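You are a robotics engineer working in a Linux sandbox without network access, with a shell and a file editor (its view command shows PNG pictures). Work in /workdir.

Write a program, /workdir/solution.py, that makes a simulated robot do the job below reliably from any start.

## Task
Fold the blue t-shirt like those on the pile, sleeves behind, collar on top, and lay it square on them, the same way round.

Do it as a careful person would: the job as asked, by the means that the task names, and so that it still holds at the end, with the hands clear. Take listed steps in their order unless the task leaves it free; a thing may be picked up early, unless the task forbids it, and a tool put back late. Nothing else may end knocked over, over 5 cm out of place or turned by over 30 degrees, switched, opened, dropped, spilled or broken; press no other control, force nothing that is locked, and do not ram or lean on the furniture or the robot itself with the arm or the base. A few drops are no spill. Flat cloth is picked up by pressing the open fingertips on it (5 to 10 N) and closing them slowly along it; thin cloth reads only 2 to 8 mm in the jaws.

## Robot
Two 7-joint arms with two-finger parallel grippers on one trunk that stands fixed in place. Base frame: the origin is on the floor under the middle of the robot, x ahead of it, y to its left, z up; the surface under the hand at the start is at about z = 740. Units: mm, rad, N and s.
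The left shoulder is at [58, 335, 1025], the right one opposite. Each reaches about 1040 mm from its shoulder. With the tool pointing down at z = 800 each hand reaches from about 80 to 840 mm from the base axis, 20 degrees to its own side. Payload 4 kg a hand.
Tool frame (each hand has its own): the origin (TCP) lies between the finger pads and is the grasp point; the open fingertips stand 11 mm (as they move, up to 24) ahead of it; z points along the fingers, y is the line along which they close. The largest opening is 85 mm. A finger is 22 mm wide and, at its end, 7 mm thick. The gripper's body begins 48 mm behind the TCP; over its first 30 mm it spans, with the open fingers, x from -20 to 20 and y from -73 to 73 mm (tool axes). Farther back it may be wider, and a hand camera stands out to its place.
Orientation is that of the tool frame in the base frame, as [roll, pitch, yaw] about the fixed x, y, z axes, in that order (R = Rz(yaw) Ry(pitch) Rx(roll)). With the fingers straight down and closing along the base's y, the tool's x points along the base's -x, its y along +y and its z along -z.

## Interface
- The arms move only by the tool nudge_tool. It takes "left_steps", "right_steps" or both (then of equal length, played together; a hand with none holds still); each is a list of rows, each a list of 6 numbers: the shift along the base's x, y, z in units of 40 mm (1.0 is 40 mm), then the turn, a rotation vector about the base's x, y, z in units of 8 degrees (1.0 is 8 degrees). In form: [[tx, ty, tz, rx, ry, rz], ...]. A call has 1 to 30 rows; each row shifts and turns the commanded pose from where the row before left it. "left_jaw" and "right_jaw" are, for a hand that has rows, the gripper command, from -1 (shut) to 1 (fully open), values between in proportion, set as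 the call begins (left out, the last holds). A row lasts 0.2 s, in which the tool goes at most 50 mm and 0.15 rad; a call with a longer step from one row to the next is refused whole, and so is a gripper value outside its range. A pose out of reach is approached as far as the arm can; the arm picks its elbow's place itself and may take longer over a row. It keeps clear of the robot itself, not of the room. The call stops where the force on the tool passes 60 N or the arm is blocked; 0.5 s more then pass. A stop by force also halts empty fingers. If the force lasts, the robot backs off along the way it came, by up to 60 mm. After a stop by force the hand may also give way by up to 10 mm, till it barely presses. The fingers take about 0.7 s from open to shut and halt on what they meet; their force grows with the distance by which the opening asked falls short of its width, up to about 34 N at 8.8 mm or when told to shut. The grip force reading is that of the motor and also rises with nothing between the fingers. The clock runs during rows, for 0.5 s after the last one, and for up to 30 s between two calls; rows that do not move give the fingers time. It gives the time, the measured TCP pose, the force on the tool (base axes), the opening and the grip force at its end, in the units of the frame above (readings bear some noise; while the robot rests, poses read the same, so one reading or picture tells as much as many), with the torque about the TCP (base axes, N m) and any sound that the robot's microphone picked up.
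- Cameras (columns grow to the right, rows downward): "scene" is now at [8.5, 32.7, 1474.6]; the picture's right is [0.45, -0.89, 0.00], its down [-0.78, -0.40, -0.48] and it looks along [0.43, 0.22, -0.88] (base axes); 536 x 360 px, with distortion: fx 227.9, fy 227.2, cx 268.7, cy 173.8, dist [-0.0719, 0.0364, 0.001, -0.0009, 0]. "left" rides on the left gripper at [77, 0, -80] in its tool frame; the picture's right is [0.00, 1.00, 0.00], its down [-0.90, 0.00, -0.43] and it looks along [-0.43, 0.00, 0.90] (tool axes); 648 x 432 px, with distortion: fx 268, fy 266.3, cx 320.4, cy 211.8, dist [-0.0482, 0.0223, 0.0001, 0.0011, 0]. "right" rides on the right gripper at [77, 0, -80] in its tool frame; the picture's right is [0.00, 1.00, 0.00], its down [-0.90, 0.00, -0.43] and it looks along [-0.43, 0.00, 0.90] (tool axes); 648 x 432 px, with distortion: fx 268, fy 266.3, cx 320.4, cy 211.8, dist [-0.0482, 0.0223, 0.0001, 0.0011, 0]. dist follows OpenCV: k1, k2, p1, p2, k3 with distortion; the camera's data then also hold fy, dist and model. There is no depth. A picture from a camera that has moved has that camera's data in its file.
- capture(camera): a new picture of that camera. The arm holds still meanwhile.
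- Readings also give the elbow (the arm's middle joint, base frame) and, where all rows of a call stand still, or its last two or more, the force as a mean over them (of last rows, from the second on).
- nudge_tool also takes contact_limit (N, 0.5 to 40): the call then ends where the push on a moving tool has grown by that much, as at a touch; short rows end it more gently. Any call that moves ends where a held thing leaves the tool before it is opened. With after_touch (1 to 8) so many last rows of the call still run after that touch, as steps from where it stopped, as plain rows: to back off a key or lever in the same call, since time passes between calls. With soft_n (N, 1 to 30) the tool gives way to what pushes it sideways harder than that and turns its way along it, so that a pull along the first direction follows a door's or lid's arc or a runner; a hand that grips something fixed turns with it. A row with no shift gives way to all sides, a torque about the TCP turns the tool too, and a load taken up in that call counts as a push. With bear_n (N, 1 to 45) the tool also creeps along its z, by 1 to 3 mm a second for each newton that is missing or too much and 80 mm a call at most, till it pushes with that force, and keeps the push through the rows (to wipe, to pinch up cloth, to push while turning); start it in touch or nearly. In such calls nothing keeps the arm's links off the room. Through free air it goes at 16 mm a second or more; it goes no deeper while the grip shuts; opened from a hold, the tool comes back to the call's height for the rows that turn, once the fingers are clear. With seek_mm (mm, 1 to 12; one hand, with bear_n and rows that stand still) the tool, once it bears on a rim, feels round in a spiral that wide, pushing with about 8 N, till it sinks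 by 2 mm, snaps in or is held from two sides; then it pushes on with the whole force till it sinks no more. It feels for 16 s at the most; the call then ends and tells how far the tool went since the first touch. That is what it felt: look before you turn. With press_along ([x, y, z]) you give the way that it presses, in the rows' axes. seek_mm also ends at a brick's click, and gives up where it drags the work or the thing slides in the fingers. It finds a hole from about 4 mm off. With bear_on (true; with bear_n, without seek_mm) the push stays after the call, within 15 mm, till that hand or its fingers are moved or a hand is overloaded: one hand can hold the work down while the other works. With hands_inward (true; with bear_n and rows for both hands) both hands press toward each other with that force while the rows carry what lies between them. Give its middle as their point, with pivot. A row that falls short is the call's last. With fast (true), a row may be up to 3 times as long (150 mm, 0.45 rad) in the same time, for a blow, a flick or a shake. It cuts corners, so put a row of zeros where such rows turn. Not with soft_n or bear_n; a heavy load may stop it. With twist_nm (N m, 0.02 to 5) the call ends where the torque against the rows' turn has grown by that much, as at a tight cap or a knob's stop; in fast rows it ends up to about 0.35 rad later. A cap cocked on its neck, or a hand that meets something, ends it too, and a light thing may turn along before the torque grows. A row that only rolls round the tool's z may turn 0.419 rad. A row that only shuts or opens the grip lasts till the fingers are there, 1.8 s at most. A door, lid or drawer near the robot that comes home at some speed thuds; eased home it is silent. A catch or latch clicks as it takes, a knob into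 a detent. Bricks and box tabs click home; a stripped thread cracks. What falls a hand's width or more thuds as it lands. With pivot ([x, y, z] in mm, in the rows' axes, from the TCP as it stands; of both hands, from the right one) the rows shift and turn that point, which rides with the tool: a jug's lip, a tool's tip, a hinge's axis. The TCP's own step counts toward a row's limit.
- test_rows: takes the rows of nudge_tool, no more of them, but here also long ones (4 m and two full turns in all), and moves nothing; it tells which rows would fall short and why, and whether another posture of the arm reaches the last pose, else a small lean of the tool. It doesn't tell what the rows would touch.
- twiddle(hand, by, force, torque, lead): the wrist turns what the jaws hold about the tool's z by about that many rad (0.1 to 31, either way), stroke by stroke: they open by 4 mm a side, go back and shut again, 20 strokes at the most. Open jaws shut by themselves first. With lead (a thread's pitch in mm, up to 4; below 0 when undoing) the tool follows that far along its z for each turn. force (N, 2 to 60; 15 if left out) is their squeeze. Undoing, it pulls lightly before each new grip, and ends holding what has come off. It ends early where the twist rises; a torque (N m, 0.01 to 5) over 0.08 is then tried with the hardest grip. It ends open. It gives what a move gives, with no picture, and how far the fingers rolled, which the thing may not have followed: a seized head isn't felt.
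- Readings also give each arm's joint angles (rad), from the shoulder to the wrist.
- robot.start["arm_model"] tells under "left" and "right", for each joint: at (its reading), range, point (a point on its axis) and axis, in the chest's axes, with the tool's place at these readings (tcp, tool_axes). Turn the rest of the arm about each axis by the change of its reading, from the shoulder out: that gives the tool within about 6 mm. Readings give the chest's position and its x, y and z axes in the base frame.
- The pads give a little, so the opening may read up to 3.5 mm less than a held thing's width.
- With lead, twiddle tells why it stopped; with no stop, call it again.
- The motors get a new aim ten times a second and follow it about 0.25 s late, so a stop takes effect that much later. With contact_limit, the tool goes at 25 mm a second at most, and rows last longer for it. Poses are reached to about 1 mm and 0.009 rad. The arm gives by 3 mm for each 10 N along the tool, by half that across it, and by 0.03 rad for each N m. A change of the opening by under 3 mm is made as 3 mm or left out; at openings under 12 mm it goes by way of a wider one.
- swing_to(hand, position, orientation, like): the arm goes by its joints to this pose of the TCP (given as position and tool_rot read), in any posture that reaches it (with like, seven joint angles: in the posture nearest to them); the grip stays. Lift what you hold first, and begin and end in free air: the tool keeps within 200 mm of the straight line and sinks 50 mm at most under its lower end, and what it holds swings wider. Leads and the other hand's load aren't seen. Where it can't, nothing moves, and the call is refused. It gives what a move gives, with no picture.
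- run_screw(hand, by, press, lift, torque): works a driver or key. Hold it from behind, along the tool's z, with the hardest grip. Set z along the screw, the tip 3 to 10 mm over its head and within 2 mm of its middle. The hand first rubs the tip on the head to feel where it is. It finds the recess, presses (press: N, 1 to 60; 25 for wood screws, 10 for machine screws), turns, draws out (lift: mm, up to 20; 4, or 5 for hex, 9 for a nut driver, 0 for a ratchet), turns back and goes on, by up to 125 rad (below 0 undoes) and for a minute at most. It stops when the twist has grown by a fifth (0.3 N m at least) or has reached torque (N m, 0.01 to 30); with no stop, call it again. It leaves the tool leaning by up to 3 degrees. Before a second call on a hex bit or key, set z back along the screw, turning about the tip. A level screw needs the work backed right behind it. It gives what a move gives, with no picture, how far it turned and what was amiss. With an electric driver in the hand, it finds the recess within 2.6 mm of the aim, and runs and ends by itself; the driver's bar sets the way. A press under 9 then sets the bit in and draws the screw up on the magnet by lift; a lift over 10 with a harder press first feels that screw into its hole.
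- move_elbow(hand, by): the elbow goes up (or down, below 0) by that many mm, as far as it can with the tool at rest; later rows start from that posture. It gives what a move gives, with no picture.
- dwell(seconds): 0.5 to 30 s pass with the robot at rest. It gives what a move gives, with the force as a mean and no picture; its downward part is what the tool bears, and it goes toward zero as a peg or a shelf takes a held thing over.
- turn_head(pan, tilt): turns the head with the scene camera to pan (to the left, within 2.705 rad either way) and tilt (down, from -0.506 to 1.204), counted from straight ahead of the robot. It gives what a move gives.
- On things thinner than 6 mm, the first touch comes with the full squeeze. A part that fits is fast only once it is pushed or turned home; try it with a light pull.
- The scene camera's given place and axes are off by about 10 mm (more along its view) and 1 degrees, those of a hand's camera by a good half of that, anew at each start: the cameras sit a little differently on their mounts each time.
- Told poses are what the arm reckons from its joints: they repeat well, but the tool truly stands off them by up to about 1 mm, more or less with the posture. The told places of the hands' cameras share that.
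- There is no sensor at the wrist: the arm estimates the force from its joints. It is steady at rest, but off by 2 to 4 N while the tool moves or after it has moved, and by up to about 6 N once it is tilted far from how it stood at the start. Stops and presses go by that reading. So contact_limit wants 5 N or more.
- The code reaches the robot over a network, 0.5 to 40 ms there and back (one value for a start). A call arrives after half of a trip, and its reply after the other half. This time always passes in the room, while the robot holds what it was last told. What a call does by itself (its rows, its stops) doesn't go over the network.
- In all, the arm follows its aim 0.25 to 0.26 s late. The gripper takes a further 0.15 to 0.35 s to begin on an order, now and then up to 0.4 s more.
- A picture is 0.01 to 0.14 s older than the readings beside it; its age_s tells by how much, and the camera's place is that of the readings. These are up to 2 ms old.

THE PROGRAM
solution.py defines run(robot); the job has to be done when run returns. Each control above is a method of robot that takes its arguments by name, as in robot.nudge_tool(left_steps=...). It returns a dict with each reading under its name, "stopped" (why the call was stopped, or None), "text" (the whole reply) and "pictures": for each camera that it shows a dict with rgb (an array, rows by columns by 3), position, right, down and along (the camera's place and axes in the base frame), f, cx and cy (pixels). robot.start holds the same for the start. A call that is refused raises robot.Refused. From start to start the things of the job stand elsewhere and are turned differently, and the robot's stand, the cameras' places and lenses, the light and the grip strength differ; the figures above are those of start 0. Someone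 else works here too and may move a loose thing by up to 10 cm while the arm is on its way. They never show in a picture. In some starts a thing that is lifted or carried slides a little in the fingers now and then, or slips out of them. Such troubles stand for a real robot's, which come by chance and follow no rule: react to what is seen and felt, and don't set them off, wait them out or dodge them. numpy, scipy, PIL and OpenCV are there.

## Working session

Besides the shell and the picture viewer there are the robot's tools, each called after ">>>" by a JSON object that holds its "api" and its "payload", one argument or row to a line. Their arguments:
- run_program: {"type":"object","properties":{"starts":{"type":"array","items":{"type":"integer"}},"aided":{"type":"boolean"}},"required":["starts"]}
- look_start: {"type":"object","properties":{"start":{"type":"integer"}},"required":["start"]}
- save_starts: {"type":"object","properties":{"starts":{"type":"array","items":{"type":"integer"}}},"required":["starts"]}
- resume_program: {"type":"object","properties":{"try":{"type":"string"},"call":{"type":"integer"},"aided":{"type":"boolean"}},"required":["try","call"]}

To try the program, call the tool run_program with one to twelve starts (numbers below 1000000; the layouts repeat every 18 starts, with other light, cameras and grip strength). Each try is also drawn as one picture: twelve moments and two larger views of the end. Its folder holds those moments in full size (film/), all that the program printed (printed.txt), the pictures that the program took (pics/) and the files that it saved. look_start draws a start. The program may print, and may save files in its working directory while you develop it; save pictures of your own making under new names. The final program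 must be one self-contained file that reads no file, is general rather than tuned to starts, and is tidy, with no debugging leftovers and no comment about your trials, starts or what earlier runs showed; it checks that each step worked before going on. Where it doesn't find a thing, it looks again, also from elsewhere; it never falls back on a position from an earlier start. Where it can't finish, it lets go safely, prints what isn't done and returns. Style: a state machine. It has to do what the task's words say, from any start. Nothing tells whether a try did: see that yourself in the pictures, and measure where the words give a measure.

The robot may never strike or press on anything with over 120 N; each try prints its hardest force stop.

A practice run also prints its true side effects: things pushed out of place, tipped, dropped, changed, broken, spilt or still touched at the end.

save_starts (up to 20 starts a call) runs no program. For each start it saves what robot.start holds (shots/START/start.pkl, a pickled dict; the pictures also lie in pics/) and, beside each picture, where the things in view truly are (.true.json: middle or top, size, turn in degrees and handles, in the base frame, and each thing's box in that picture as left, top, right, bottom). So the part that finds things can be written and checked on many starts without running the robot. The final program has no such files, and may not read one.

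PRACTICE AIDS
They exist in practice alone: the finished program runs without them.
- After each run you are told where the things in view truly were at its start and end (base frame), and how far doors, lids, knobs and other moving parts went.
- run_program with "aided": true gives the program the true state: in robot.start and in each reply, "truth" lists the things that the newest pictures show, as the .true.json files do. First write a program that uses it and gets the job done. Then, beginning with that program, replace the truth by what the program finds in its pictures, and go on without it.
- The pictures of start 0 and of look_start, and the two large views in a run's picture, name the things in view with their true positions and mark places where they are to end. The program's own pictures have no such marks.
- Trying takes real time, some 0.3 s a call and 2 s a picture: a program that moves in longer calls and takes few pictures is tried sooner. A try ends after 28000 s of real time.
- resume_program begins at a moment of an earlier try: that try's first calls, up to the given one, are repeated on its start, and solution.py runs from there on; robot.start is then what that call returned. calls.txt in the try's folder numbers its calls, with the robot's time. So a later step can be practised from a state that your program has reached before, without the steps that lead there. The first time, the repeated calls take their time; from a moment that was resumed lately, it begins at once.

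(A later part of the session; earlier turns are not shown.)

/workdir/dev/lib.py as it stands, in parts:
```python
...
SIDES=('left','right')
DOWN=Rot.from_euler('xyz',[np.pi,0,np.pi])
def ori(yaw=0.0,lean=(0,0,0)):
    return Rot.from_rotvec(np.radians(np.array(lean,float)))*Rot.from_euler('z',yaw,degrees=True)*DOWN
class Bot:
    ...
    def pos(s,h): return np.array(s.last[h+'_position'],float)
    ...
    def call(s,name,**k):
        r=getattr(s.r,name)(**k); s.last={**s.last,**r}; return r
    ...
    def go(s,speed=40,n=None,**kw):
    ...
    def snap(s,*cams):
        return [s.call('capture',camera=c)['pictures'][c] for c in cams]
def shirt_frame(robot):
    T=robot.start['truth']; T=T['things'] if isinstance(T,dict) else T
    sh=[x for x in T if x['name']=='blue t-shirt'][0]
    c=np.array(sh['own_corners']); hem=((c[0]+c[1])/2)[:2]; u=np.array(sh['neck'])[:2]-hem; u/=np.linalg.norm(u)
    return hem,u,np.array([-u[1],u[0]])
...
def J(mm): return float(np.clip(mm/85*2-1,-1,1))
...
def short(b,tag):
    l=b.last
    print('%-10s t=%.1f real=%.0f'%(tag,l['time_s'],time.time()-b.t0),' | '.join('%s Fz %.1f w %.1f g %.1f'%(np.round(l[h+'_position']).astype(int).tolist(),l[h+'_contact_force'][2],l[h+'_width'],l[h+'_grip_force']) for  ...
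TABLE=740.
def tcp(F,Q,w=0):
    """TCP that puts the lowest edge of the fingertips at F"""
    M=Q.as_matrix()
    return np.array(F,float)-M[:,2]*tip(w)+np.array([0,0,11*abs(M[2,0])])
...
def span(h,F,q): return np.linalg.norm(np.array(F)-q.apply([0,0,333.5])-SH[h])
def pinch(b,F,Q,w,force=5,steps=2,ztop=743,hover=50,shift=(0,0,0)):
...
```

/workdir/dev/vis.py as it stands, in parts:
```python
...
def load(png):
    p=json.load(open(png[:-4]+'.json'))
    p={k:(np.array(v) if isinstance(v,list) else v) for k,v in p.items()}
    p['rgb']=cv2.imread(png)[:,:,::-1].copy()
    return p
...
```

View /tmp/a.png

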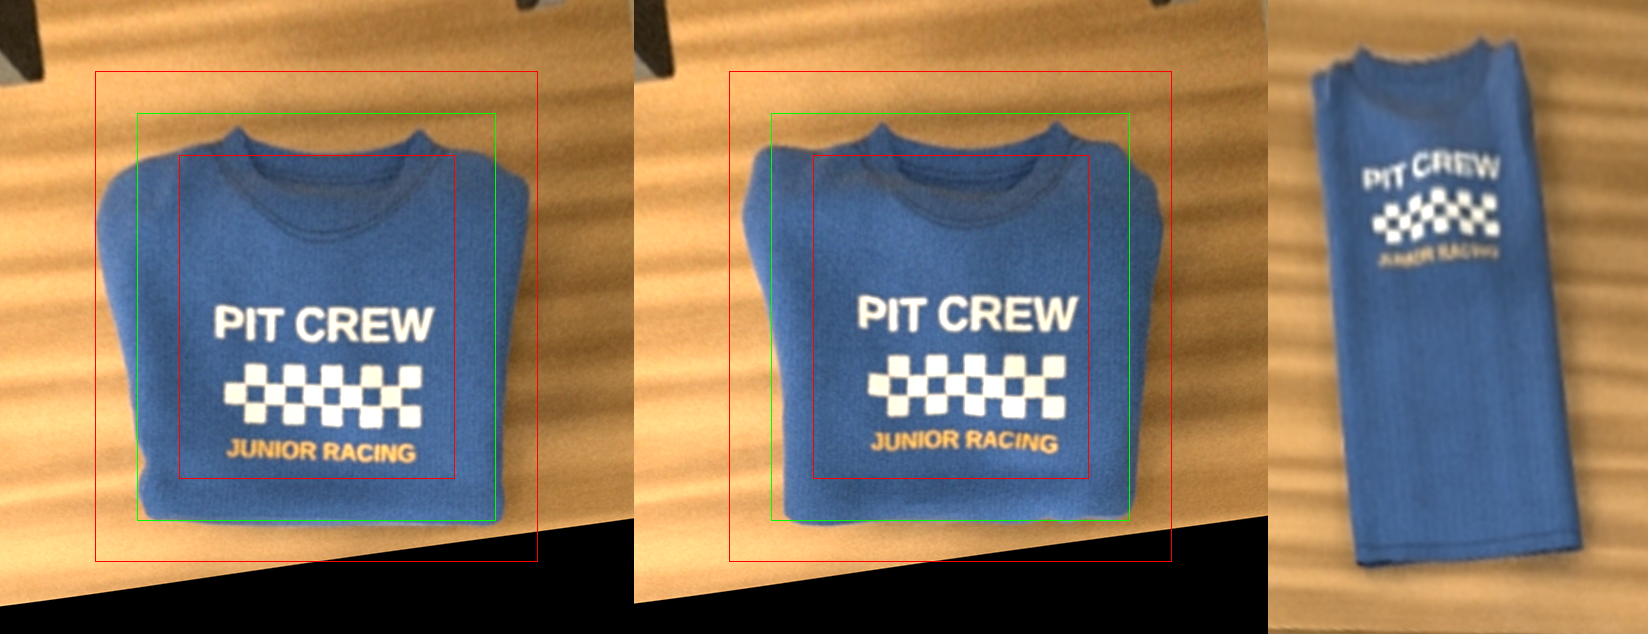

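```bash
cd /workdir; cat > dev/z.py <<'EOF'
GOOD={'left':[-0.35,0.56,-0.82,1.53,0.42,1.24,2.61],'right':[-0.46,0.57,-1.07,1.59,0.52,1.30,2.45]}
def Rz(d): return Rot.from_euler('z',d,degrees=True)
def Rx(d): return Rot.from_euler('x',d,degrees=True)
def Ry(d): return Rot.from_euler('y',d,degrees=True)
def at(o,ang,a,c,z): return np.r_[o[0],o[1],0]+Rz(ang).apply([a,c,z])
def tr(b,tag):
    b.snap('scene')
    t=[x for x in b.last['truth'] if x['name']=='blue t-shirt']
    if t:
        t=t[0]; k=np.array(t['corners'])
        print('  TRUTH',tag,'sides',np.round(np.linalg.norm(k-np.roll(k,-1,0),axis=1)),{k:v for k,v in t.items() if k!='name'}); return t
def ready(b):
    for h,y in (('left',250),('right',-250)):
        if np.abs(np.array(b.last[h+'_joint angles'])-GOOD[h]).max()>0.9:
            print('swing',h,b.last[h+'_joint angles'])
            b.call('swing_to',hand=h,position=[500,y,1000],orientation=[np.pi,0,np.pi],like=GOOD[h])
def way(b,pts,speed,tag,**k):
    b.way({h:[p[h] for p in pts] for h in pts[0]},speed=speed,**k); short(b,tag)
    print('            q',b.last['left_joint angles'],b.last['right_joint angles'])
def cross_fold(b,hem,yaw,o2,yaw2,a_mid=240,c=145,lean=10,air=0,w=50):
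    S={'left':1,'right':-1}
    def pose(o,ang,a,cc,z,tilt=0):
        out={}
        for h in SIDES:
            q=Rz(ang)*Ry(-tilt)*ori(90*S[h],(-S[h]*lean,0,0)); out[h]=(tcp(at(o,ang,a,S[h]*cc,TABLE+air+z),q),q)
        return out
    p=pose(hem,yaw,a_mid,c,160); b.go(**p,speed=48)
    if air: way(b,[pose(hem,yaw,a_mid,c,0)],40,'pinch')
    else: pinch(b,{h:at(hem,yaw,a_mid,S[h]*c,0) for h in SIDES},{h:p[h][1] for h in SIDES},w)
    c+=3
    way(b,[pose(hem,yaw,a_mid,c,60),pose(hem,yaw,a_mid,c,270),pose(o2,yaw2,250,c,270)],28,'up')
    if not air: tr(b,'up')
    way(b,[pose(o2,yaw2,235,c,230),pose(o2,yaw2,130,c,125,10),pose(o2,yaw2,45,c,35,30),pose(o2,yaw2,15,c,12,35)],22,'laid')
    b.call('nudge_tool',**{h+'_steps':[[0,0,0.004,0,0,0]] for h in SIDES},**{h+'_jaw':J(35) for h in SIDES}); short(b,'open')
    way(b,[pose(o2,yaw2,-5,c,45,35),pose(o2,yaw2,0,c+60,200,0)],40,'away')
def z_fold(b,o,yaw,pile,c0=108,a_near=24,a_far=205,air=0,w=50,splay=8,path=None,end_tilt=38):
    A={'left':a_near,'right':a_far}; Q={'left':ori(0,(0,-splay,0)),'right':ori(-180,(0,splay,0))}
    pc=pile['centre']; pa=pile['yaw']+90
    def pose(o,ang,da,c,z,tilt=0):
        out={}
        for h in SIDES:
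            F=at(o,ang,A[h]+da,c,z)
            for t in range(tilt,90,2):
                q=Rz(ang)*Rx(-t)*Q[h]
                if h=='right' or span(h,F,q)<712: break
            out[h]=(tcp(F,q),q)
        return out
    b.go(right=(b.pos('right'),Rz(yaw-135)*DOWN),speed=48)
    p=pose(o,yaw,0,c0,900); b.go(**p,speed=48); short(b,'over')
    if air: way(b,[pose(o,yaw,0,c0,TABLE+air)],40,'pinch')
    else:
        pinch(b,{h:at(o,yaw,A[h],c0,0) for h in SIDES},{h:p[h][1] for h in SIDES},w,ztop=746); b.snap('left','right')
    A['left']-=2; A['right']+=2
    top=802+air
    way(b,[pose(o,yaw,0,c0-10,800+air),pose(o,yaw,0,c0-150,1000,10),pose(o,yaw,0,c0-230,1185,30)],30,'up')
    if not air: b.snap('left','right'); tr(b,'up')
    P=lambda c,H,t=30:pose(pc,pa,-122,c,top+H,t)
    way(b,[P(70,383-air)],30,'over pile')
    if not air: tr(b,'over')
    way(b,[P(55,357-air),P(-20,282),P(-90,212)],20,'flap')
    if not air: tr(b,'flap'); b.snap('right')
    way(b,[P(-88,192),P(-45,157),P(22,92),P(62,55,end_tilt),P(88,28,end_tilt),P(94,22,end_tilt)],20,'laid')
    if not air: tr(b,'laid'); b.snap('left','right')
    b.call('nudge_tool',**{h+'_steps':[[0,0,0.004,0,0,0]] for h in SIDES},**{h+'_jaw':J(35) for h in SIDES}); short(b,'open')
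    way(b,[P(115,55,end_tilt),P(190,180,20)],35,'away')
    b.go(left=((450,200,1050),ori(0)),speed=48,left_jaw=1)
    b.go(right=((pc[0]+10,pc[1],1070),ori(-90)),speed=48,right_jaw=1); b.go(right=((pc[0]+20,pc[1],1070),ori(0)),speed=48)
    b.snap('right'); tr(b,'end')
def layout(robot):
    hem,u,v=shirt_frame(robot); yaw=np.degrees(np.arctan2(u[1],u[0]))
    pile=max([x for x in robot.start['truth'] if x['name'].startswith('folded')],key=lambda x:x['centre'][2])
    return hem,yaw,pile
def packet(t,a_mid=240):
    c=np.array(t['own_corners'])[:,:2]; v=c[3]-c[2]; v/=np.linalg.norm(v); u=np.array([v[1],-v[0]])
    v=c[0]-c[1]; v/=np.linalg.norm(v); u=np.array([v[1],-v[0]])
    o=np.array(t['neck'][:2])-(484-a_mid-8)*u
    return o,np.degrees(np.arctan2(u[1],u[0]))
EOF
cat > dev/e8.py <<'EOF'
def run(robot):
    b=Bot(robot); hem,yaw,pile=layout(robot); print(hem,yaw,pile)
    b.call('turn_head',pan=-0.2,tilt=1.05); ready(b)
    o2=np.array([370,max(30,pile['centre'][1]+440)]); yaw2=-10
    cross_fold(b,hem,yaw,o2,yaw2,air=40)
    z_fold(b,o2,yaw2,pile,air=40)
EOF
cat dev/lib.py dev/z.py dev/e8.py > solution.py; python3 - <<'EOF'
import json
for i in range(18):
    t=json.load(open(f'/workdir/shots/{i}/pics/000_scene.true.json'))['things']
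    p=max([x for x in t if x['name'].startswith('folded')],key=lambda x:x['centre'][2]); s=[x for x in t if x['name']=='blue t-shirt'][0]
    c=[x for x in t if 'carton' in x['name']]
    print(i,s['centre'][:2],p['centre'][:2],p['yaw']+90,[(x['centre'][:2],x['yaw']) for x in c])
EOF
```

```text
0 [476.0, 49.0] [412.0, -420.0] 2.0 []
1 [499.0, -118.0] [386.0, -466.0] 0.0 []
2 [545.0, 147.0] [477.0, -385.0] -8.0 []
3 [476.0, 85.0] [484.0, -431.0] 13.0 []
4 [520.0, 61.0] [410.0, -413.0] -5.0 []
5 [501.0, -20.0] [505.0, -531.0] -20.0 []
6 [471.0, 8.0] [493.0, -512.0] 25.0 []
7 [481.0, 38.0] [393.0, -487.0] 2.0 []
8 [534.0, 68.0] [543.0, -484.0] 24.0 []
9 [483.0, 36.0] [434.0, -402.0] -10.0 []
10 [539.0, 74.0] [400.0, -375.0] 5.0 []
11 [500.0, -67.0] [405.0, -545.0] -21.0 [([785.0, -670.0], -94.0)]
12 [501.0, 91.0] [425.0, -389.0] 8.0 []
13 [517.0, 121.0] [435.0, -309.0] -7.0 []
14 [465.0, 61.0] [403.0, -443.0] -7.0 []
15 [499.0, 147.0] [495.0, -353.0] -17.0 []
16 [469.0, 108.0] [387.0, -291.0] -13.0 []
17 [507.0, 124.0] [512.0, -338.0] 26.0 []
```

>>> {"api": "run_program", "payload": {
  "starts": [2,11,5,1,16,9],
  "aided": true
}}

```text
start 2: the program ran to its end; ended at 51 s after 22 calls; force stops 0; side effects: none; picture: runs/010_start2/film.png
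truly, at the start (base frame, mm): blue t-shirt middle [545.0, 147.0, 742.0], its own corners (two of the hem, then the upper outer ends) [[266.0, 299.0, 742.0], [307.0, -63.0, 743.0], [702.0, -111.0, 742.0], [640.0, 434.0, 743.0]], the middle of its top edge [768.0, 172.0, 742.0], 100% lying open; folded blue t-shirt middle [477.0, -385.0, 792.0], turned -98.0 degrees; folded blue t-shirt middle [478.0, -397.0, 771.0], turned -97.0 degrees; folded blue t-shirt middle [484.0, -394.0, 750.0], turned -100.0 degrees
truly, at the end (base frame, mm): blue t-shirt middle [545.0, 147.0, 742.0], its own corners (two of the hem, then the upper outer ends) [[266.0, 299.0, 742.0], [307.0, -63.0, 743.0], [702.0, -111.0, 742.0], [640.0, 434.0, 743.0]], the middle of its top edge [768.0, 172.0, 742.0], 100% lying open; folded blue t-shirt middle [477.0, -385.0, 792.0], turned -98.0 degrees; folded blue t-shirt middle [478.0, -397.0, 771.0], turned -97.0 degrees; folded blue t-shirt middle [484.0, -394.0, 750.0], turned -100.0 degrees
7, -1.094, 0.047, 0.979, 1.752, -0.878]
   !! ['right hand out of reach, approached as far as the arm can: row 11 (row 11: joint 6 at its end (1 is at the shoulder); short by 28.0 mm and 0.052 rad)']
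up         t=32.7 real=32 [381, 4, 1051] Fz 1.5 w 35.7 g 0.1 | [570, -19, 1024] Fz 0.9 w 35.7 g 0.0 
            q [0.105, 0.284, -0.794, 1.637, 0.138, 1.054, 2.395] [0.569, 1.025, 0.051, 0.278, -0.005, 2.056, -0.728]
   !! ['right hand out of reach, approached as far as the arm can: row 2 (row 2: joint 6 at its end (1 is at the shoulder); short by 18.0 mm and 0.035 rad)']
over pile  t=33.7 real=35 [382, -45, 1076] Fz 0.8 w 35.7 g 0.0 | [569, -55, 1045] Fz 0.6 w 35.7 g 0.0 
            q [0.201, 0.339, -0.794, 1.504, 0.155, 1.103, 2.311] [0.564, 0.955, 0.185, 0.367, -0.065, 2.051, -0.653]
   !! ['left hand out of reach, approached as far as the arm can: row 3 (row 3: the arm would meet the other arm; short by 3.0 mm and 0.0 rad)', 'right hand out of reach, approached as far as the arm can: row 3 (row 3: joint 6 at its end (1 is at the shoulder); short by 19.0 mm and 0.035 rad)']
flap       t=34.8 real=37 [381, -91, 1095] Fz 1.4 w 35.7 g 0.1 | [570, -89, 1062] Fz -0.7 w 35.7 g 0.1 
            q [0.3, 0.389, -0.785, 1.395, 0.185, 1.127, 2.229] [0.539, 0.906, 0.201, 0.419, -0.024, 2.058, -0.588]
   !! ['left hand out of reach, approached as far as the arm can: row 3 (row 3: the arm would meet the other arm; short by 11.0 mm and 0.017 rad)']
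laid       t=37.5 real=40 [386, -84, 1045] Fz 0.2 w 35.7 g 0.1 | [573, -100, 1015] Fz 1.1 w 35.7 g 0.1 
            q [0.18, 0.4, -0.831, 1.597, 0.134, 0.878, 2.3] [0.569, 0.93, 0.222, 0.55, 0.028, 1.958, -0.592]
open       t=38.2 real=41 [386, -84, 1044] Fz 0.2 w 35.7 g 0.0 | [573, -101, 1015] Fz 1.0 w 35.7 g 0.0 
   !! ['left hand out of reach, approached as far as the arm can: row 11 (row 11: the arm would meet the other arm; short by 26.0 mm and 0.052 rad)']
away       t=42.4 real=44 [400, -186, 1023] Fz 1.5 w 35.7 g 0.1 | [593, -200, 1046] Fz 0.5 w 35.7 g 0.0 
            q [0.284, 0.82, -1.276, 1.344, 0.833, 1.089, 1.745] [0.445, 0.862, 0.274, 0.602, 0.07, 1.957, -0.382]
  TRUTH end sides [364. 398. 549. 398.] {'centre': [545.0, 147.0, 742.0], 'corners': [[266.0, 299.0, 742.0], [307.0, -63.0, 743.0], [702.0, -111.0, 742.0], [640.0, 434.0, 743.0]], 'top_z': 748.0, 'own_corners': [[266.0, 299.0, 742.0], [307.0, -63.0, 743.0], [702.0, -111.0, 742.0], [640.0, 434.0, 743.0]], 'lies_open': 1.0, 'neck': [768.0, 172.0, 742.0]}

start 11: the program ran to its end; ended at 65 s after 22 calls; force stops 0; side effects: none; picture: runs/010_start11/film.png
truly, at the start (base frame, mm): blue t-shirt middle [500.0, -67.0, 742.0], its own corners (two of the hem, then the upper outer ends) [[257.0, 138.0, 742.0], [226.0, -226.0, 743.0], [603.0, -351.0, 743.0], [650.0, 196.0, 743.0]], the middle of its top edge [723.0, -86.0, 742.0], 100% lying open; folded blue t-shirt middle [405.0, -545.0, 792.0], turned -111.0 degrees; folded blue t-shirt middle [404.0, -554.0, 771.0], turned -110.0 degrees; folded blue t-shirt middle [412.0, -548.0, 750.0], turned -113.0 degrees; cap carton middle [785.0, -670.0, 785.0], turned -94.0 degrees
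truly, at the end (base frame, mm): blue t-shirt middle [500.0, -67.0, 742.0], its own corners (two of the hem, then the upper outer ends) [[257.0, 138.0, 742.0], [226.0, -226.0, 743.0], [603.0, -351.0, 743.0], [650.0, 196.0, 743.0]], the middle of its top edge [723.0, -86.0, 742.0], 100% lying open; folded blue t-shirt middle [405.0, -545.0, 792.0], turned -111.0 degrees; folded blue t-shirt middle [404.0, -554.0, 771.0], turned -110.0 degrees; folded blue t-shirt middle [412.0, -548.0, 750.0], turned -113.0 degrees
40.2 real=34 [408, 133, 805] Fz 1.9 w 35.3 g 0.1 | [594, 100, 805] Fz 2.6 w 35.0 g 0.1 
            q [0.286, 0.562, -0.36, 2.115, 0.611, 0.431, 2.19] [0.483, 1.435, -1.374, 0.382, 1.215, 1.695, -1.044]
   !! ['right hand out of reach, approached as far as the arm can: row 11 (row 11: joint 6 at its end (1 is at the shoulder); short by 10.0 mm and 0.017 rad)']
up         t=44.4 real=38 [380, -20, 1051] Fz 1.3 w 35.3 g 0.1 | [568, -52, 1041] Fz 0.8 w 35.0 g 0.1 
            q [0.239, 0.309, -0.7, 1.587, 0.143, 1.068, 2.354] [0.548, 0.958, 0.08, 0.37, 0.012, 2.047, -0.681]
   !! ['left hand out of reach, approached as far as the arm can: row 11 (row 11: the arm would meet the other arm; short by 21.0 mm and 0.035 rad)']
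over pile  t=47.4 real=42 [356, -262, 1140] Fz 1.8 w 35.3 g 0.0 | [535, -341, 1150] Fz 2.8 w 35.0 g 0.0 
            q [0.517, 0.595, -0.789, 1.105, 0.087, 1.005, 2.265] [0.361, 0.651, 0.531, 0.73, 0.065, 2.046, -0.19]
   !! ['left hand out of reach, approached as far as the arm can: row 1 (row 1: the arm would meet the other arm; short by 5.0 mm and 0.0 rad)']
flap       t=48.1 real=44 [356, -276, 1142] Fz 2.1 w 35.3 g 0.0 | [532, -359, 1151] Fz 0.5 w 35.0 g 0.0 
            q [0.534, 0.614, -0.791, 1.079, 0.087, 0.998, 2.267] [0.379, 0.67, 0.67, 0.731, 0.009, 2.051, -0.117]
laid       t=54.6 real=49 [348, -406, 884] Fz 2.9 w 35.3 g 0.0 | [526, -474, 884] Fz 2.0 w 35.0 g 0.0 
            q [0.784, 1.059, -0.646, 1.045, 0.218, 0.59, 2.33] [0.379, 0.927, 0.689, 1.34, 0.075, 1.314, -0.278]
open       t=55.3 real=50 [348, -406, 885] Fz 3.0 w 35.3 g 0.1 | [527, -474, 884] Fz 1.5 w 35.0 g 0.1 
   !! ['left hand out of reach, approached as far as the arm can: row 3 (row 3: the arm would meet the other arm; short by 5.0 mm and 0.017 rad)']
away       t=56.6 real=52 [360, -376, 940] Fz 1.2 w 35.3 g 0.0 | [539, -442, 944] Fz 2.4 w 35.0 g 0.0 
            q [0.757, 0.96, -0.651, 1.025, 0.222, 0.747, 2.316] [0.387, 0.841, 0.679, 1.232, 0.065, 1.475, -0.248]
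   !! ['left hand out of reach, approached as far as the arm can: row 1 (row 1: the arm would meet the other arm; short by 46.0 mm and 0.052 rad)']
  TRUTH end sides [397. 549. 397. 365.] {'centre': [500.0, -67.0, 742.0], 'corners': [[226.0, -226.0, 743.0], [603.0, -351.0, 743.0], [650.0, 196.0, 743.0], [257.0, 138.0, 742.0]], 'top_z': 748.0, 'own_corners': [[257.0, 138.0, 742.0], [226.0, -226.0, 743.0], [603.0, -351.0, 743.0], [650.0, 196.0, 743.0]], 'lies_open': 1.0, 'neck': [723.0, -86.0, 742.0]}

start 5: the program ran to its end; ended at 59 s after 23 calls; force stops 0; side effects: none; picture: runs/010_start5/film.png
truly, at the start (base frame, mm): blue t-shirt middle [501.0, -20.0, 742.0], its own corners (two of the hem, then the upper outer ends) [[243.0, 164.0, 742.0], [240.0, -200.0, 743.0], [626.0, -295.0, 743.0], [630.0, 254.0, 743.0]], the middle of its top edge [725.0, -21.0, 742.0], 100% lying open; folded blue t-shirt middle [505.0, -531.0, 792.0], turned -110.0 degrees; folded blue t-shirt middle [505.0, -541.0, 771.0], turned -109.0 degrees; folded blue t-shirt middle [512.0, -535.0, 750.0], turned -112.0 degrees
truly, at the end (base frame, mm): blue t-shirt middle [501.0, -20.0, 742.0], its own corners (two of the hem, then the upper outer ends) [[243.0, 164.0, 742.0], [240.0, -200.0, 743.0], [626.0, -295.0, 743.0], [630.0, 254.0, 743.0]], the middle of its top edge [725.0, -21.0, 742.0], 100% lying open; folded blue t-shirt middle [505.0, -531.0, 792.0], turned -110.0 degrees; folded blue t-shirt middle [505.0, -541.0, 771.0], turned -109.0 degrees; folded blue t-shirt middle [512.0, -535.0, 750.0], turned -112.0 degrees; cap carton middle [785.0, -620.0, 785.0], turned -94.0 degrees
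roached as far as the arm can: row 11 (row 11: joint 6 at its end (1 is at the shoulder); short by 8.0 mm and 0.035 rad)']
up         t=29.8 real=30 [380, -20, 1051] Fz -0.9 w 35.1 g 0.1 | [569, -52, 1043] Fz -0.6 w 35.1 g 0.1 
            q [0.251, 0.295, -0.668, 1.597, 0.117, 1.054, 2.379] [0.524, 0.963, -0.04, 0.356, 0.101, 2.051, -0.703]
   !! ['right hand out of reach, approached as far as the arm can: row 3 (row 3: joint 6 at its end (1 is at the shoulder); short by 28.0 mm and 0.035 rad)']
over pile  t=31.1 real=33 [391, -94, 1079] Fz -0.4 w 35.1 g 0.0 | [575, -106, 1064] Fz -0.8 w 35.1 g 0.0 
            q [0.284, 0.398, -0.707, 1.438, 0.052, 1.04, 2.395] [0.475, 0.897, 0.047, 0.428, 0.08, 2.054, -0.625]
   !! ['right hand out of reach, approached as far as the arm can: row 4 (row 4: joint 6 at its end (1 is at the shoulder); short by 19.0 mm and 0.035 rad)']
flap       t=36.5 real=39 [392, -177, 1071] Fz 0.5 w 35.1 g 0.1 | [572, -184, 1060] Fz -0.3 w 35.1 g 0.0 
            q [0.188, 1.257, -2.07, 1.428, 1.388, 1.463, 1.576] [0.49, 0.766, 0.368, 0.731, -0.068, 1.89, -0.443]
   !! ['left hand out of reach, approached as far as the arm can: row 3 (row 3: the arm would meet the other arm; short by 10.0 mm and 0.017 rad)']
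laid       t=45.3 real=46 [426, -442, 934] Fz -0.4 w 35.1 g 0.1 | [611, -502, 929] Fz -0.9 w 35.1 g 0.1 
            q [0.756, 1.489, -1.99, 0.571, 1.581, 1.18, 2.155] [0.017, 0.976, 0.129, 0.86, 0.438, 1.635, -0.363]
open       t=46.0 real=47 [427, -443, 934] Fz -1.1 w 35.1 g 0.0 | [611, -502, 929] Fz -0.8 w 35.1 g 0.1 
   !! ['stops so far: 1', 'stopped in row 7 (left hand): the arm was blocked (arm near the other arm); the commanded pose is now the measured one']
away       t=48.4 real=49 [470, -325, 1008] Fz -0.9 w 35.1 g 0.0 | [649, -393, 1011] Fz -0.8 w 35.1 g 0.0 STOP:stopped in row 7 (left hand): the arm was blocked (arm near the other arm); the commanded pose is now the measured one
            q [0.586, 1.339, -1.983, 0.698, 1.539, 1.461, 2.119] [0.077, 1.045, 0.075, 0.353, 0.316, 2.025, -0.311]
   !! ['stops so far: 1']
   !! ['stops so far: 1']
   !! ['stops so far: 1']
  TRUTH end sides [364. 398. 549. 397.] {'centre': [501.0, -20.0, 742.0], 'corners': [[243.0, 164.0, 742.0], [240.0, -200.0, 743.0], [626.0, -295.0, 743.0], [630.0, 254.0, 743.0]], 'top_z': 748.0, 'own_corners': [[243.0, 164.0, 742.0], [240.0, -200.0, 743.0], [626.0, -295.0, 743.0], [630.0, 254.0, 743.0]], 'lies_open': 1.0, 'neck': [725.0, -21.0, 742.0]}

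start 1: the program ran to its end; ended at 68 s after 22 calls; force stops 0; side effects: none; picture: runs/010_start1/film.png
truly, at the start (base frame, mm): blue t-shirt middle [499.0, -118.0, 742.0], its own corners (two of the hem, then the upper outer ends) [[240.0, 65.0, 742.0], [239.0, -300.0, 743.0], [625.0, -392.0, 743.0], [626.0, 156.0, 743.0]], the middle of its top edge [723.0, -118.0, 742.0], 100% lying open; folded blue t-shirt middle [386.0, -466.0, 792.0], turned -90.0 degrees; folded blue t-shirt middle [391.0, -471.0, 771.0], turned -88.0 degrees; folded blue t-shirt middle [394.0, -467.0, 750.0], turned -91.0 degrees
truly, at the end (base frame, mm): blue t-shirt middle [499.0, -118.0, 742.0], its own corners (two of the hem, then the upper outer ends) [[240.0, 65.0, 742.0], [239.0, -300.0, 743.0], [625.0, -392.0, 743.0], [626.0, 156.0, 743.0]], the middle of its top edge [723.0, -118.0, 742.0], 100% lying open; folded blue t-shirt middle [386.0, -466.0, 792.0], turned -90.0 degrees; folded blue t-shirt middle [391.0, -471.0, 771.0], turned -88.0 degrees; folded blue t-shirt middle [394.0, -467.0, 750.0], turned -91.0 degrees
']
over       t=41.0 real=37 [410, 133, 925] Fz -0.2 w 35.3 g 0.0 | [588, 96, 923] Fz 1.0 w 35.3 g 0.1 
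pinch      t=42.3 real=39 [408, 132, 805] Fz 1.3 w 35.3 g 0.0 | [594, 100, 805] Fz -0.9 w 35.3 g 0.1 
            q [0.604, 0.527, 0.065, 2.119, 0.059, 0.372, 2.707] [0.489, 1.438, -1.395, 0.374, 1.241, 1.703, -1.038]
   !! ['right hand out of reach, approached as far as the arm can: row 11 (row 11: joint 6 at its end (1 is at the shoulder); short by 8.0 mm and 0.035 rad)']
up         t=46.5 real=44 [380, -21, 1051] Fz 0.1 w 35.3 g 0.0 | [569, -51, 1045] Fz -0.9 w 35.3 g 0.0 
            q [0.723, 0.234, -0.044, 1.609, -0.113, 1.059, 2.588] [0.518, 0.962, -0.068, 0.354, 0.122, 2.049, -0.716]
   !! ['left hand out of reach, approached as far as the arm can: row 10 (row 10: the arm would meet the other arm; short by 24.0 mm and 0.035 rad)']
over pile  t=49.0 real=48 [318, -256, 1151] Fz -0.3 w 35.3 g 0.1 | [502, -289, 1160] Fz -0.8 w 35.3 g 0.0 
            q [1.054, 0.443, -0.084, 1.079, -0.075, 1.127, 2.068] [0.321, 0.51, -0.002, 0.908, 0.372, 1.99, -0.3]
   !! ['left hand out of reach, approached as far as the arm can: row 2 (row 2: the arm would meet the other arm; short by 14.0 mm and 0.017 rad)']
flap       t=50.0 real=49 [311, -278, 1155] Fz 0.5 w 35.3 g 0.1 | [494, -317, 1166] Fz -0.3 w 35.3 g 0.0 
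            q [1.084, 0.478, -0.082, 1.018, -0.063, 1.134, 2.026] [0.297, 0.466, 0.005, 0.972, 0.408, 1.957, -0.253]
   !! ['left hand out of reach, approached as far as the arm can: row 15 (row 15: the arm would meet the other arm; short by 7.0 mm and 0.0 rad)']
laid       t=53.5 real=52 [285, -530, 1054] Fz -0.7 w 35.3 g 0.1 | [475, -541, 1055] Fz 0.2 w 35.3 g 0.0 
            q [1.283, 0.958, -0.035, 0.635, -0.056, 0.705, 1.808] [-0.061, 0.4, 0.101, 1.47, 0.504, 1.381, -0.012]
open       t=54.2 real=53 [285, -530, 1054] Fz -0.6 w 35.3 g 0.0 | [475, -541, 1055] Fz 0.2 w 35.3 g 0.2 
away       t=58.1 real=56 [282, -269, 1046] Fz -0.1 w 35.3 g 0.1 | [474, -268, 1046] Fz -0.2 w 35.3 g 0.0 
            q [1.218, 0.538, -0.005, 1.203, 0.019, 1.026, 1.894] [0.316, 0.445, -0.049, 1.353, 0.291, 1.606, -0.417]
  TRUTH end sides [365. 397. 548. 397.] {'centre': [499.0, -118.0, 742.0], 'corners': [[240.0, 65.0, 742.0], [239.0, -300.0, 743.0], [625.0, -392.0, 743.0], [626.0, 156.0, 743.0]], 'top_z': 748.0, 'own_corners': [[240.0, 65.0, 742.0], [239.0, -300.0, 743.0], [625.0, -392.0, 743.0], [626.0, 156.0, 743.0]], 'lies_open': 1.0, 'neck': [723.0, -118.0, 742.0]}

start 16: the program ran to its end; ended at 45 s after 21 calls; force stops 0; side effects: none; picture: runs/010_start16/film.png
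truly, at the start (base frame, mm): blue t-shirt middle [469.0, 108.0, 742.0], its own corners (two of the hem, then the upper outer ends) [[224.0, 311.0, 742.0], [196.0, -53.0, 743.0], [574.0, -175.0, 743.0], [617.0, 372.0, 743.0]], the middle of its top edge [692.0, 91.0, 742.0], 100% lying open; folded blue t-shirt middle [387.0, -291.0, 792.0], turned -103.0 degrees; folded blue t-shirt middle [387.0, -306.0, 771.0], turned -102.0 degrees; folded blue t-shirt middle [394.0, -299.0, 750.0], turned -105.0 degrees
truly, at the end (base frame, mm): blue t-shirt middle [469.0, 108.0, 742.0], its own corners (two of the hem, then the upper outer ends) [[224.0, 311.0, 742.0], [196.0, -53.0, 743.0], [574.0, -175.0, 743.0], [617.0, 372.0, 743.0]], the middle of its top edge [692.0, 91.0, 742.0], 100% lying open; folded blue t-shirt middle [387.0, -291.0, 792.0], turned -103.0 degrees; folded blue t-shirt middle [387.0, -306.0, 771.0], turned -102.0 degrees; folded blue t-shirt middle [394.0, -299.0, 750.0], turned -105.0 degrees
row 1 (row 1: joint 4 at its end (1 is at the shoulder); short by 25.0 mm and 0.035 rad)']
pinch      t=25.1 real=24 [411, 257, 884] Fz 0.4 w 35.3 g 0.2 | [539, 171, 899] Fz 0.8 w 34.7 g 0.0 
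            q [-0.714, 0.553, -1.192, 2.166, 0.782, 0.721, 2.164] [0.763, 1.309, -0.351, 0.042, 0.258, 1.852, -0.812]
   !! ['right hand out of reach, approached as far as the arm can: row 1 (row 1: joint 4 at its end (1 is at the shoulder); short by 23.0 mm and 0.052 rad)']
up         t=25.9 real=26 [409, 252, 877] Fz -0.2 w 35.3 g 0.1 | [541, 172, 898] Fz 0.1 w 34.7 g 0.1 
            q [-0.654, 0.562, -1.166, 2.168, 0.819, 0.733, 2.159] [0.766, 1.319, -0.349, 0.019, 0.26, 1.861, -0.817]
   !! ['right hand out of reach, approached as far as the arm can: row 12 (row 12: joint 6 at its end (1 is at the shoulder); short by 17.0 mm and 0.035 rad)']
over pile  t=29.4 real=30 [343, -26, 1085] Fz -1.6 w 35.3 g 0.0 | [511, -68, 1083] Fz -0.7 w 34.7 g 0.1 
            q [-0.239, 0.445, -1.452, 1.644, 0.407, 1.084, 2.039] [0.635, 0.799, 0.133, 0.583, 0.059, 2.054, -0.672]
   !! ['right hand out of reach, approached as far as the arm can: row 2 (row 2: joint 6 at its end (1 is at the shoulder); short by 18.0 mm and 0.035 rad)']
flap       t=30.4 real=32 [336, -58, 1103] Fz -0.5 w 35.3 g 0.1 | [509, -85, 1093] Fz -3.4 w 34.7 g 0.0 
            q [-0.134, 0.454, -1.417, 1.569, 0.407, 1.107, 2.004] [0.691, 0.771, 0.356, 0.627, -0.059, 2.049, -0.588]
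   !! ['left hand out of reach, approached as far as the arm can: row 12 (row 12: the arm would meet the other arm; short by 3.0 mm and 0.0 rad)']
laid       t=33.3 real=35 [286, -267, 1068] Fz -1.0 w 35.3 g 0.1 | [469, -310, 1065] Fz -0.9 w 34.7 g 0.0 
            q [0.576, 0.677, -1.073, 1.285, 0.639, 1.0, 1.723] [0.548, 0.49, 0.426, 1.297, 0.19, 1.693, -0.38]
open       t=34.1 real=36 [286, -267, 1068] Fz -1.4 w 35.3 g 0.1 | [469, -310, 1065] Fz -0.7 w 34.7 g 0.0 
away       t=36.8 real=38 [331, -75, 1045] Fz -1.0 w 35.3 g 0.3 | [518, -118, 1047] Fz -1.9 w 34.7 g 0.0 
            q [-0.023, 0.543, -1.363, 1.667, 0.539, 1.002, 1.918] [0.646, 0.764, 0.323, 0.801, -0.017, 1.915, -0.628]
  TRUTH end sides [397. 549. 398. 365.] {'centre': [469.0, 108.0, 742.0], 'corners': [[196.0, -53.0, 743.0], [574.0, -175.0, 743.0], [617.0, 372.0, 743.0], [224.0, 311.0, 742.0]], 'top_z': 748.0, 'own_corners': [[224.0, 311.0, 742.0], [196.0, -53.0, 743.0], [574.0, -175.0, 743.0], [617.0, 372.0, 743.0]], 'lies_open': 1.0, 'neck': [692.0, 91.0, 742.0]}

start 9: the program ran to its end; ended at 48 s after 22 calls; force stops 0; side effects: none; picture: runs/010_start9/film.png
truly, at the start (base frame, mm): blue t-shirt middle [483.0, 36.0, 742.0], its own corners (two of the hem, then the upper outer ends) [[214.0, 205.0, 742.0], [233.0, -160.0, 743.0], [624.0, -232.0, 743.0], [596.0, 316.0, 743.0]], the middle of its top edge [707.0, 47.0, 742.0], 100% lying open; folded blue t-shirt middle [434.0, -402.0, 792.0], turned -100.0 degrees; folded blue t-shirt middle [435.0, -415.0, 771.0], turned -99.0 degrees; folded blue t-shirt middle [441.0, -412.0, 750.0], turned -101.0 degrees
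truly, at the end (base frame, mm): blue t-shirt middle [483.0, 36.0, 742.0], its own corners (two of the hem, then the upper outer ends) [[214.0, 205.0, 742.0], [233.0, -160.0, 743.0], [624.0, -232.0, 743.0], [596.0, 316.0, 743.0]], the middle of its top edge [707.0, 47.0, 742.0], 100% lying open; folded blue t-shirt middle [434.0, -402.0, 792.0], turned -100.0 degrees; folded blue t-shirt middle [435.0, -415.0, 771.0], turned -99.0 degrees; folded blue t-shirt middle [441.0, -412.0, 750.0], turned -101.0 degrees
04] Fz -0.6 w 34.8 g 0.0 | [594, 107, 806] Fz -0.6 w 35.5 g 0.0 
            q [0.333, 0.545, -0.271, 2.129, 0.517, 0.4, 2.29] [0.52, 1.442, -1.389, 0.311, 1.237, 1.714, -1.014]
   !! ['right hand out of reach, approached as far as the arm can: row 11 (row 11: joint 6 at its end (1 is at the shoulder); short by 23.0 mm and 0.035 rad)']
up         t=31.1 real=29 [380, -13, 1052] Fz -0.3 w 34.8 g 0.0 | [569, -36, 1028] Fz -0.6 w 35.5 g 0.0 
            q [0.284, 0.271, -0.595, 1.613, 0.073, 1.051, 2.428] [0.456, 1.019, -0.581, 0.347, 0.525, 2.049, -0.833]
   !! ['right hand out of reach, approached as far as the arm can: row 4 (row 4: joint 6 at its end (1 is at the shoulder); short by 28.0 mm and 0.035 rad)']
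over pile  t=32.9 real=32 [370, -110, 1103] Fz -0.9 w 34.8 g 0.1 | [562, -112, 1075] Fz -1.8 w 35.5 g 0.1 
            q [0.461, 0.37, -0.611, 1.349, 0.108, 1.15, 2.262] [0.497, 0.857, 0.082, 0.482, 0.082, 2.056, -0.604]
   !! ['left hand out of reach, approached as far as the arm can: row 2 (row 2: the arm would meet the other arm; short by 11.0 mm and 0.017 rad)', 'right hand out of reach, approached as far as the arm can: row 2 (row 2: the arm would meet the other arm; short by 9.0 mm and 0.017 rad)']
flap       t=33.8 real=34 [367, -129, 1110] Fz -1.2 w 34.8 g 0.0 | [558, -138, 1086] Fz -0.5 w 35.5 g 0.0 
            q [0.494, 0.391, -0.613, 1.304, 0.113, 1.157, 2.236] [0.503, 0.819, 0.194, 0.534, 0.038, 2.054, -0.534]
   !! ['left hand out of reach, approached as far as the arm can: row 2 (row 2: the arm would meet the other arm; short by 10.0 mm and 0.017 rad)']
laid       t=35.8 real=37 [366, -135, 1086] Fz 0.2 w 34.8 g 0.0 | [556, -158, 1062] Fz -0.8 w 35.5 g 0.0 
            q [0.482, 0.401, -0.62, 1.379, 0.112, 1.056, 2.236] [0.499, 0.778, 0.199, 0.7, 0.065, 1.943, -0.52]
open       t=36.5 real=37 [366, -135, 1086] Fz 0.2 w 34.8 g 0.0 | [556, -159, 1063] Fz -0.7 w 35.5 g 0.1 
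away       t=39.4 real=40 [367, -190, 1047] Fz -0.8 w 34.8 g 0.1 | [556, -222, 1046] Fz -0.6 w 35.5 g 0.0 
            q [0.668, 0.515, -0.499, 1.304, 0.155, 1.011, 2.162] [0.438, 0.721, 0.216, 0.876, 0.115, 1.831, -0.44]
  TRUTH end sides [365. 398. 549. 398.] {'centre': [483.0, 36.0, 742.0], 'corners': [[214.0, 205.0, 742.0], [233.0, -160.0, 743.0], [624.0, -232.0, 743.0], [596.0, 316.0, 743.0]], 'top_z': 748.0, 'own_corners': [[214.0, 205.0, 742.0], [233.0, -160.0, 743.0], [624.0, -232.0, 743.0], [596.0, 316.0, 743.0]], 'lies_open': 1.0, 'neck': [707.0, 47.0, 742.0]}
```

```bash
cd /workdir; python3 - <<'EOF'
import pickle,numpy as np
s=pickle.load(open('shots/0/start.pkl','rb'))
m=s['arm_model']
for h in m:
    print(h, m[h] if not isinstance(m[h],dict) else {k:v for k,v in m[h].items()})
EOF
grep -h -A2 "meet the other\|near the other" runs/010_start*/printed.txt | grep -v "^--" | cut -c1-170 | head -5; grep -v "^   !! \['stops" runs/010_start9/printed.txt | head -14 | cut -c1-200
```

```text
left {'at': [-0.46722, 0.48223, -1.02573, 1.48685, 0.41347, 1.40499, 2.56528], 'range': [[-3.05433, 3.05433], [-2.19911, 2.19911], [-3.05433, 3.05433], [0.03491, 2.53073], [-3.05433, 3.05433], [-2.04204, 2.04204], [-3.05433, 3.05433]], 'point': [[60.0, 330.0, -128.4], [57.6, 334.8, 0.0], [141.8, 384.4, 186.4], [226.1, 423.3, 375.3], [395.7, 306.2, 343.4], [483.2, 249.2, 325.9], [483.1, 249.0, 158.4]], 'axis': [[0.0, 0.0, -1.0], [-0.4505, 0.8928, 0.0], [0.414, 0.2089, 0.886], [0.4428, 0.8042, -0.3965], [0.8272, -0.537, -0.1654], [0.5445, 0.8388, -0.0002], [-0.0003, -0.0001, -1.0]], 'slides': [False, False, False, False, False, False, False], 'tcp': [483.0, 249.0, 16.4], 'tool_axes': [[-1.0, -0.0006, 0.0003], [-0.0006, 1.0, -0.0001], [-0.0003, -0.0001, -1.0]]}
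right {'at': [-0.55711, 0.61383, -1.2233, 1.58895, 0.58783, 1.35752, 2.40559], 'range': [[-3.05433, 3.05433], [-2.19911, 2.19911], [-3.05433, 3.05433], [0.03491, 2.53073], [-3.05433, 3.05433], [-2.04204, 2.04204], [-3.05433, 3.05433]], 'point': [[60.0, -330.0, -128.4], [57.2, -334.6, 0.0], [156.6, -404.0, 172.0], [256.5, -463.7, 347.4], [404.5, -322.5, 306.9], [481.1, -252.8, 284.5], [481.1, -252.7, 117.1]], 'axis': [[0.0, 0.0, 1.0], [0.5287, 0.8488, 0.0], [-0.4889, 0.3046, -0.8175], [-0.4722, 0.6955, 0.5416], [-0.7245, -0.6562, 0.211], [-0.6714, 0.7411, -0.0006], [-0.001, 0.0, 1.0]], 'slides': [False, False, False, False, False, False, False], 'tcp': [481.3, -252.7, -25.0], 'tool_axes': [[-1.0, -0.0001, -0.001], [-0.0001, 1.0, 0.0], [0.001, 0.0, -1.0]]}
   !! ['left hand out of reach, approached as far as the arm can: row 10 (row 10: the arm would meet the other arm; short by 24.0 mm and 0.035 rad)']
over pile  t=49.0 real=48 [318, -256, 1151] Fz -0.3 w 35.3 g 0.1 | [502, -289, 1160] Fz -0.8 w 35.3 g 0.0 
            q [1.054, 0.443, -0.084, 1.079, -0.075, 1.127, 2.068] [0.321, 0.51, -0.002, 0.908, 0.372, 1.99, -0.3]
   !! ['left hand out of reach, approached as far as the arm can: row 2 (row 2: the arm would meet the other arm; short by 14.0 mm and 0.017 rad)']
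flap       t=50.0 real=49 [311, -278, 1155] Fz 0.5 w 35.3 g 0.1 | [494, -317, 1166] Fz -0.3 w 35.3 g 0.0 
[223.5  22.5] 2.900821081599684 {'name': 'folded blue t-shirt', 'centre': [434.0, -402.0, 792.0], 'size': [215.0, 244.0, 21.0], 'yaw': -100.0, 'tilt': 0, 'foot_top_z': [781.0, 802.0]}
pinch      t=6.3 real=5 [456, 184, 806] Fz 0.1 w 85.1 g 0.1 | [470, -114, 806] Fz -0.3 w 85.1 g 0.0 
            q [0.072, 0.606, -0.22, 1.977, -0.084, 0.52, 1.346] [0.115, 0.688, -0.375, 1.833, 0.119, 0.599, 1.121]
up         t=10.5 real=9 [643, 145, 1075] Fz -0.3 w 85.1 g 0.0 | [590, -155, 1075] Fz 0.1 w 85.1 g 0.0 
            q [0.154, 0.806, -0.23, 0.579, -0.007, 1.752, 1.431] [0.045, 0.585, -0.374, 1.016, 0.052, 1.487, 1.044]
   !! ['left hand out of reach, approached as far as the arm can: row 16 (row 16: joint 4 at its end (1 is at the shoulder); short by 14.0 mm and 0.035 rad)']
laid       t=18.1 real=15 [425, 182, 833] Fz 1.1 w 85.1 g 0.0 | [361, -114, 824] Fz 0.8 w 85.1 g 0.1 
            q [-0.026, 0.487, -0.415, 2.529, -0.195, -0.403, 1.7] [0.145, 1.079, -1.368, 2.52, 1.794, 1.536, -1.232]
open       t=19.7 real=18 [425, 182, 833] Fz 1.1 w 34.8 g 0.1 | [361, -114, 824] Fz 0.9 w 35.5 g 0.1 
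   !! ['left hand out of reach, approached as far as the arm can: row 1 (row 1: joint 4 at its end (1 is at the shoulder); short by 23.0 mm and 0.035 rad)']
away       t=20.5 real=19 [424, 182, 834] Fz 0.3 w 34.8 g 0.1 | [344, -110, 836] Fz 0.5 w 35.5 g 0.0 
            q [-0.084, 0.497, -0.494, 2.529, -0.291, -0.412, 1.799] [0.225, 1.162, -1.503, 2.529, 1.691, 1.726, -1.295]
   !! ['right hand out of reach, approached as far as the arm can: row 12 (row 12: joint 4 at its end (1 is at the shoulder); short by 11.0 mm and 0.017 rad)']
over       t=26.2 real=24 [410, 141, 926] Fz -0.2 w 34.8 g 0.1 | [585, 100, 921] Fz -1.5 w 35.5 g 0.0 
```

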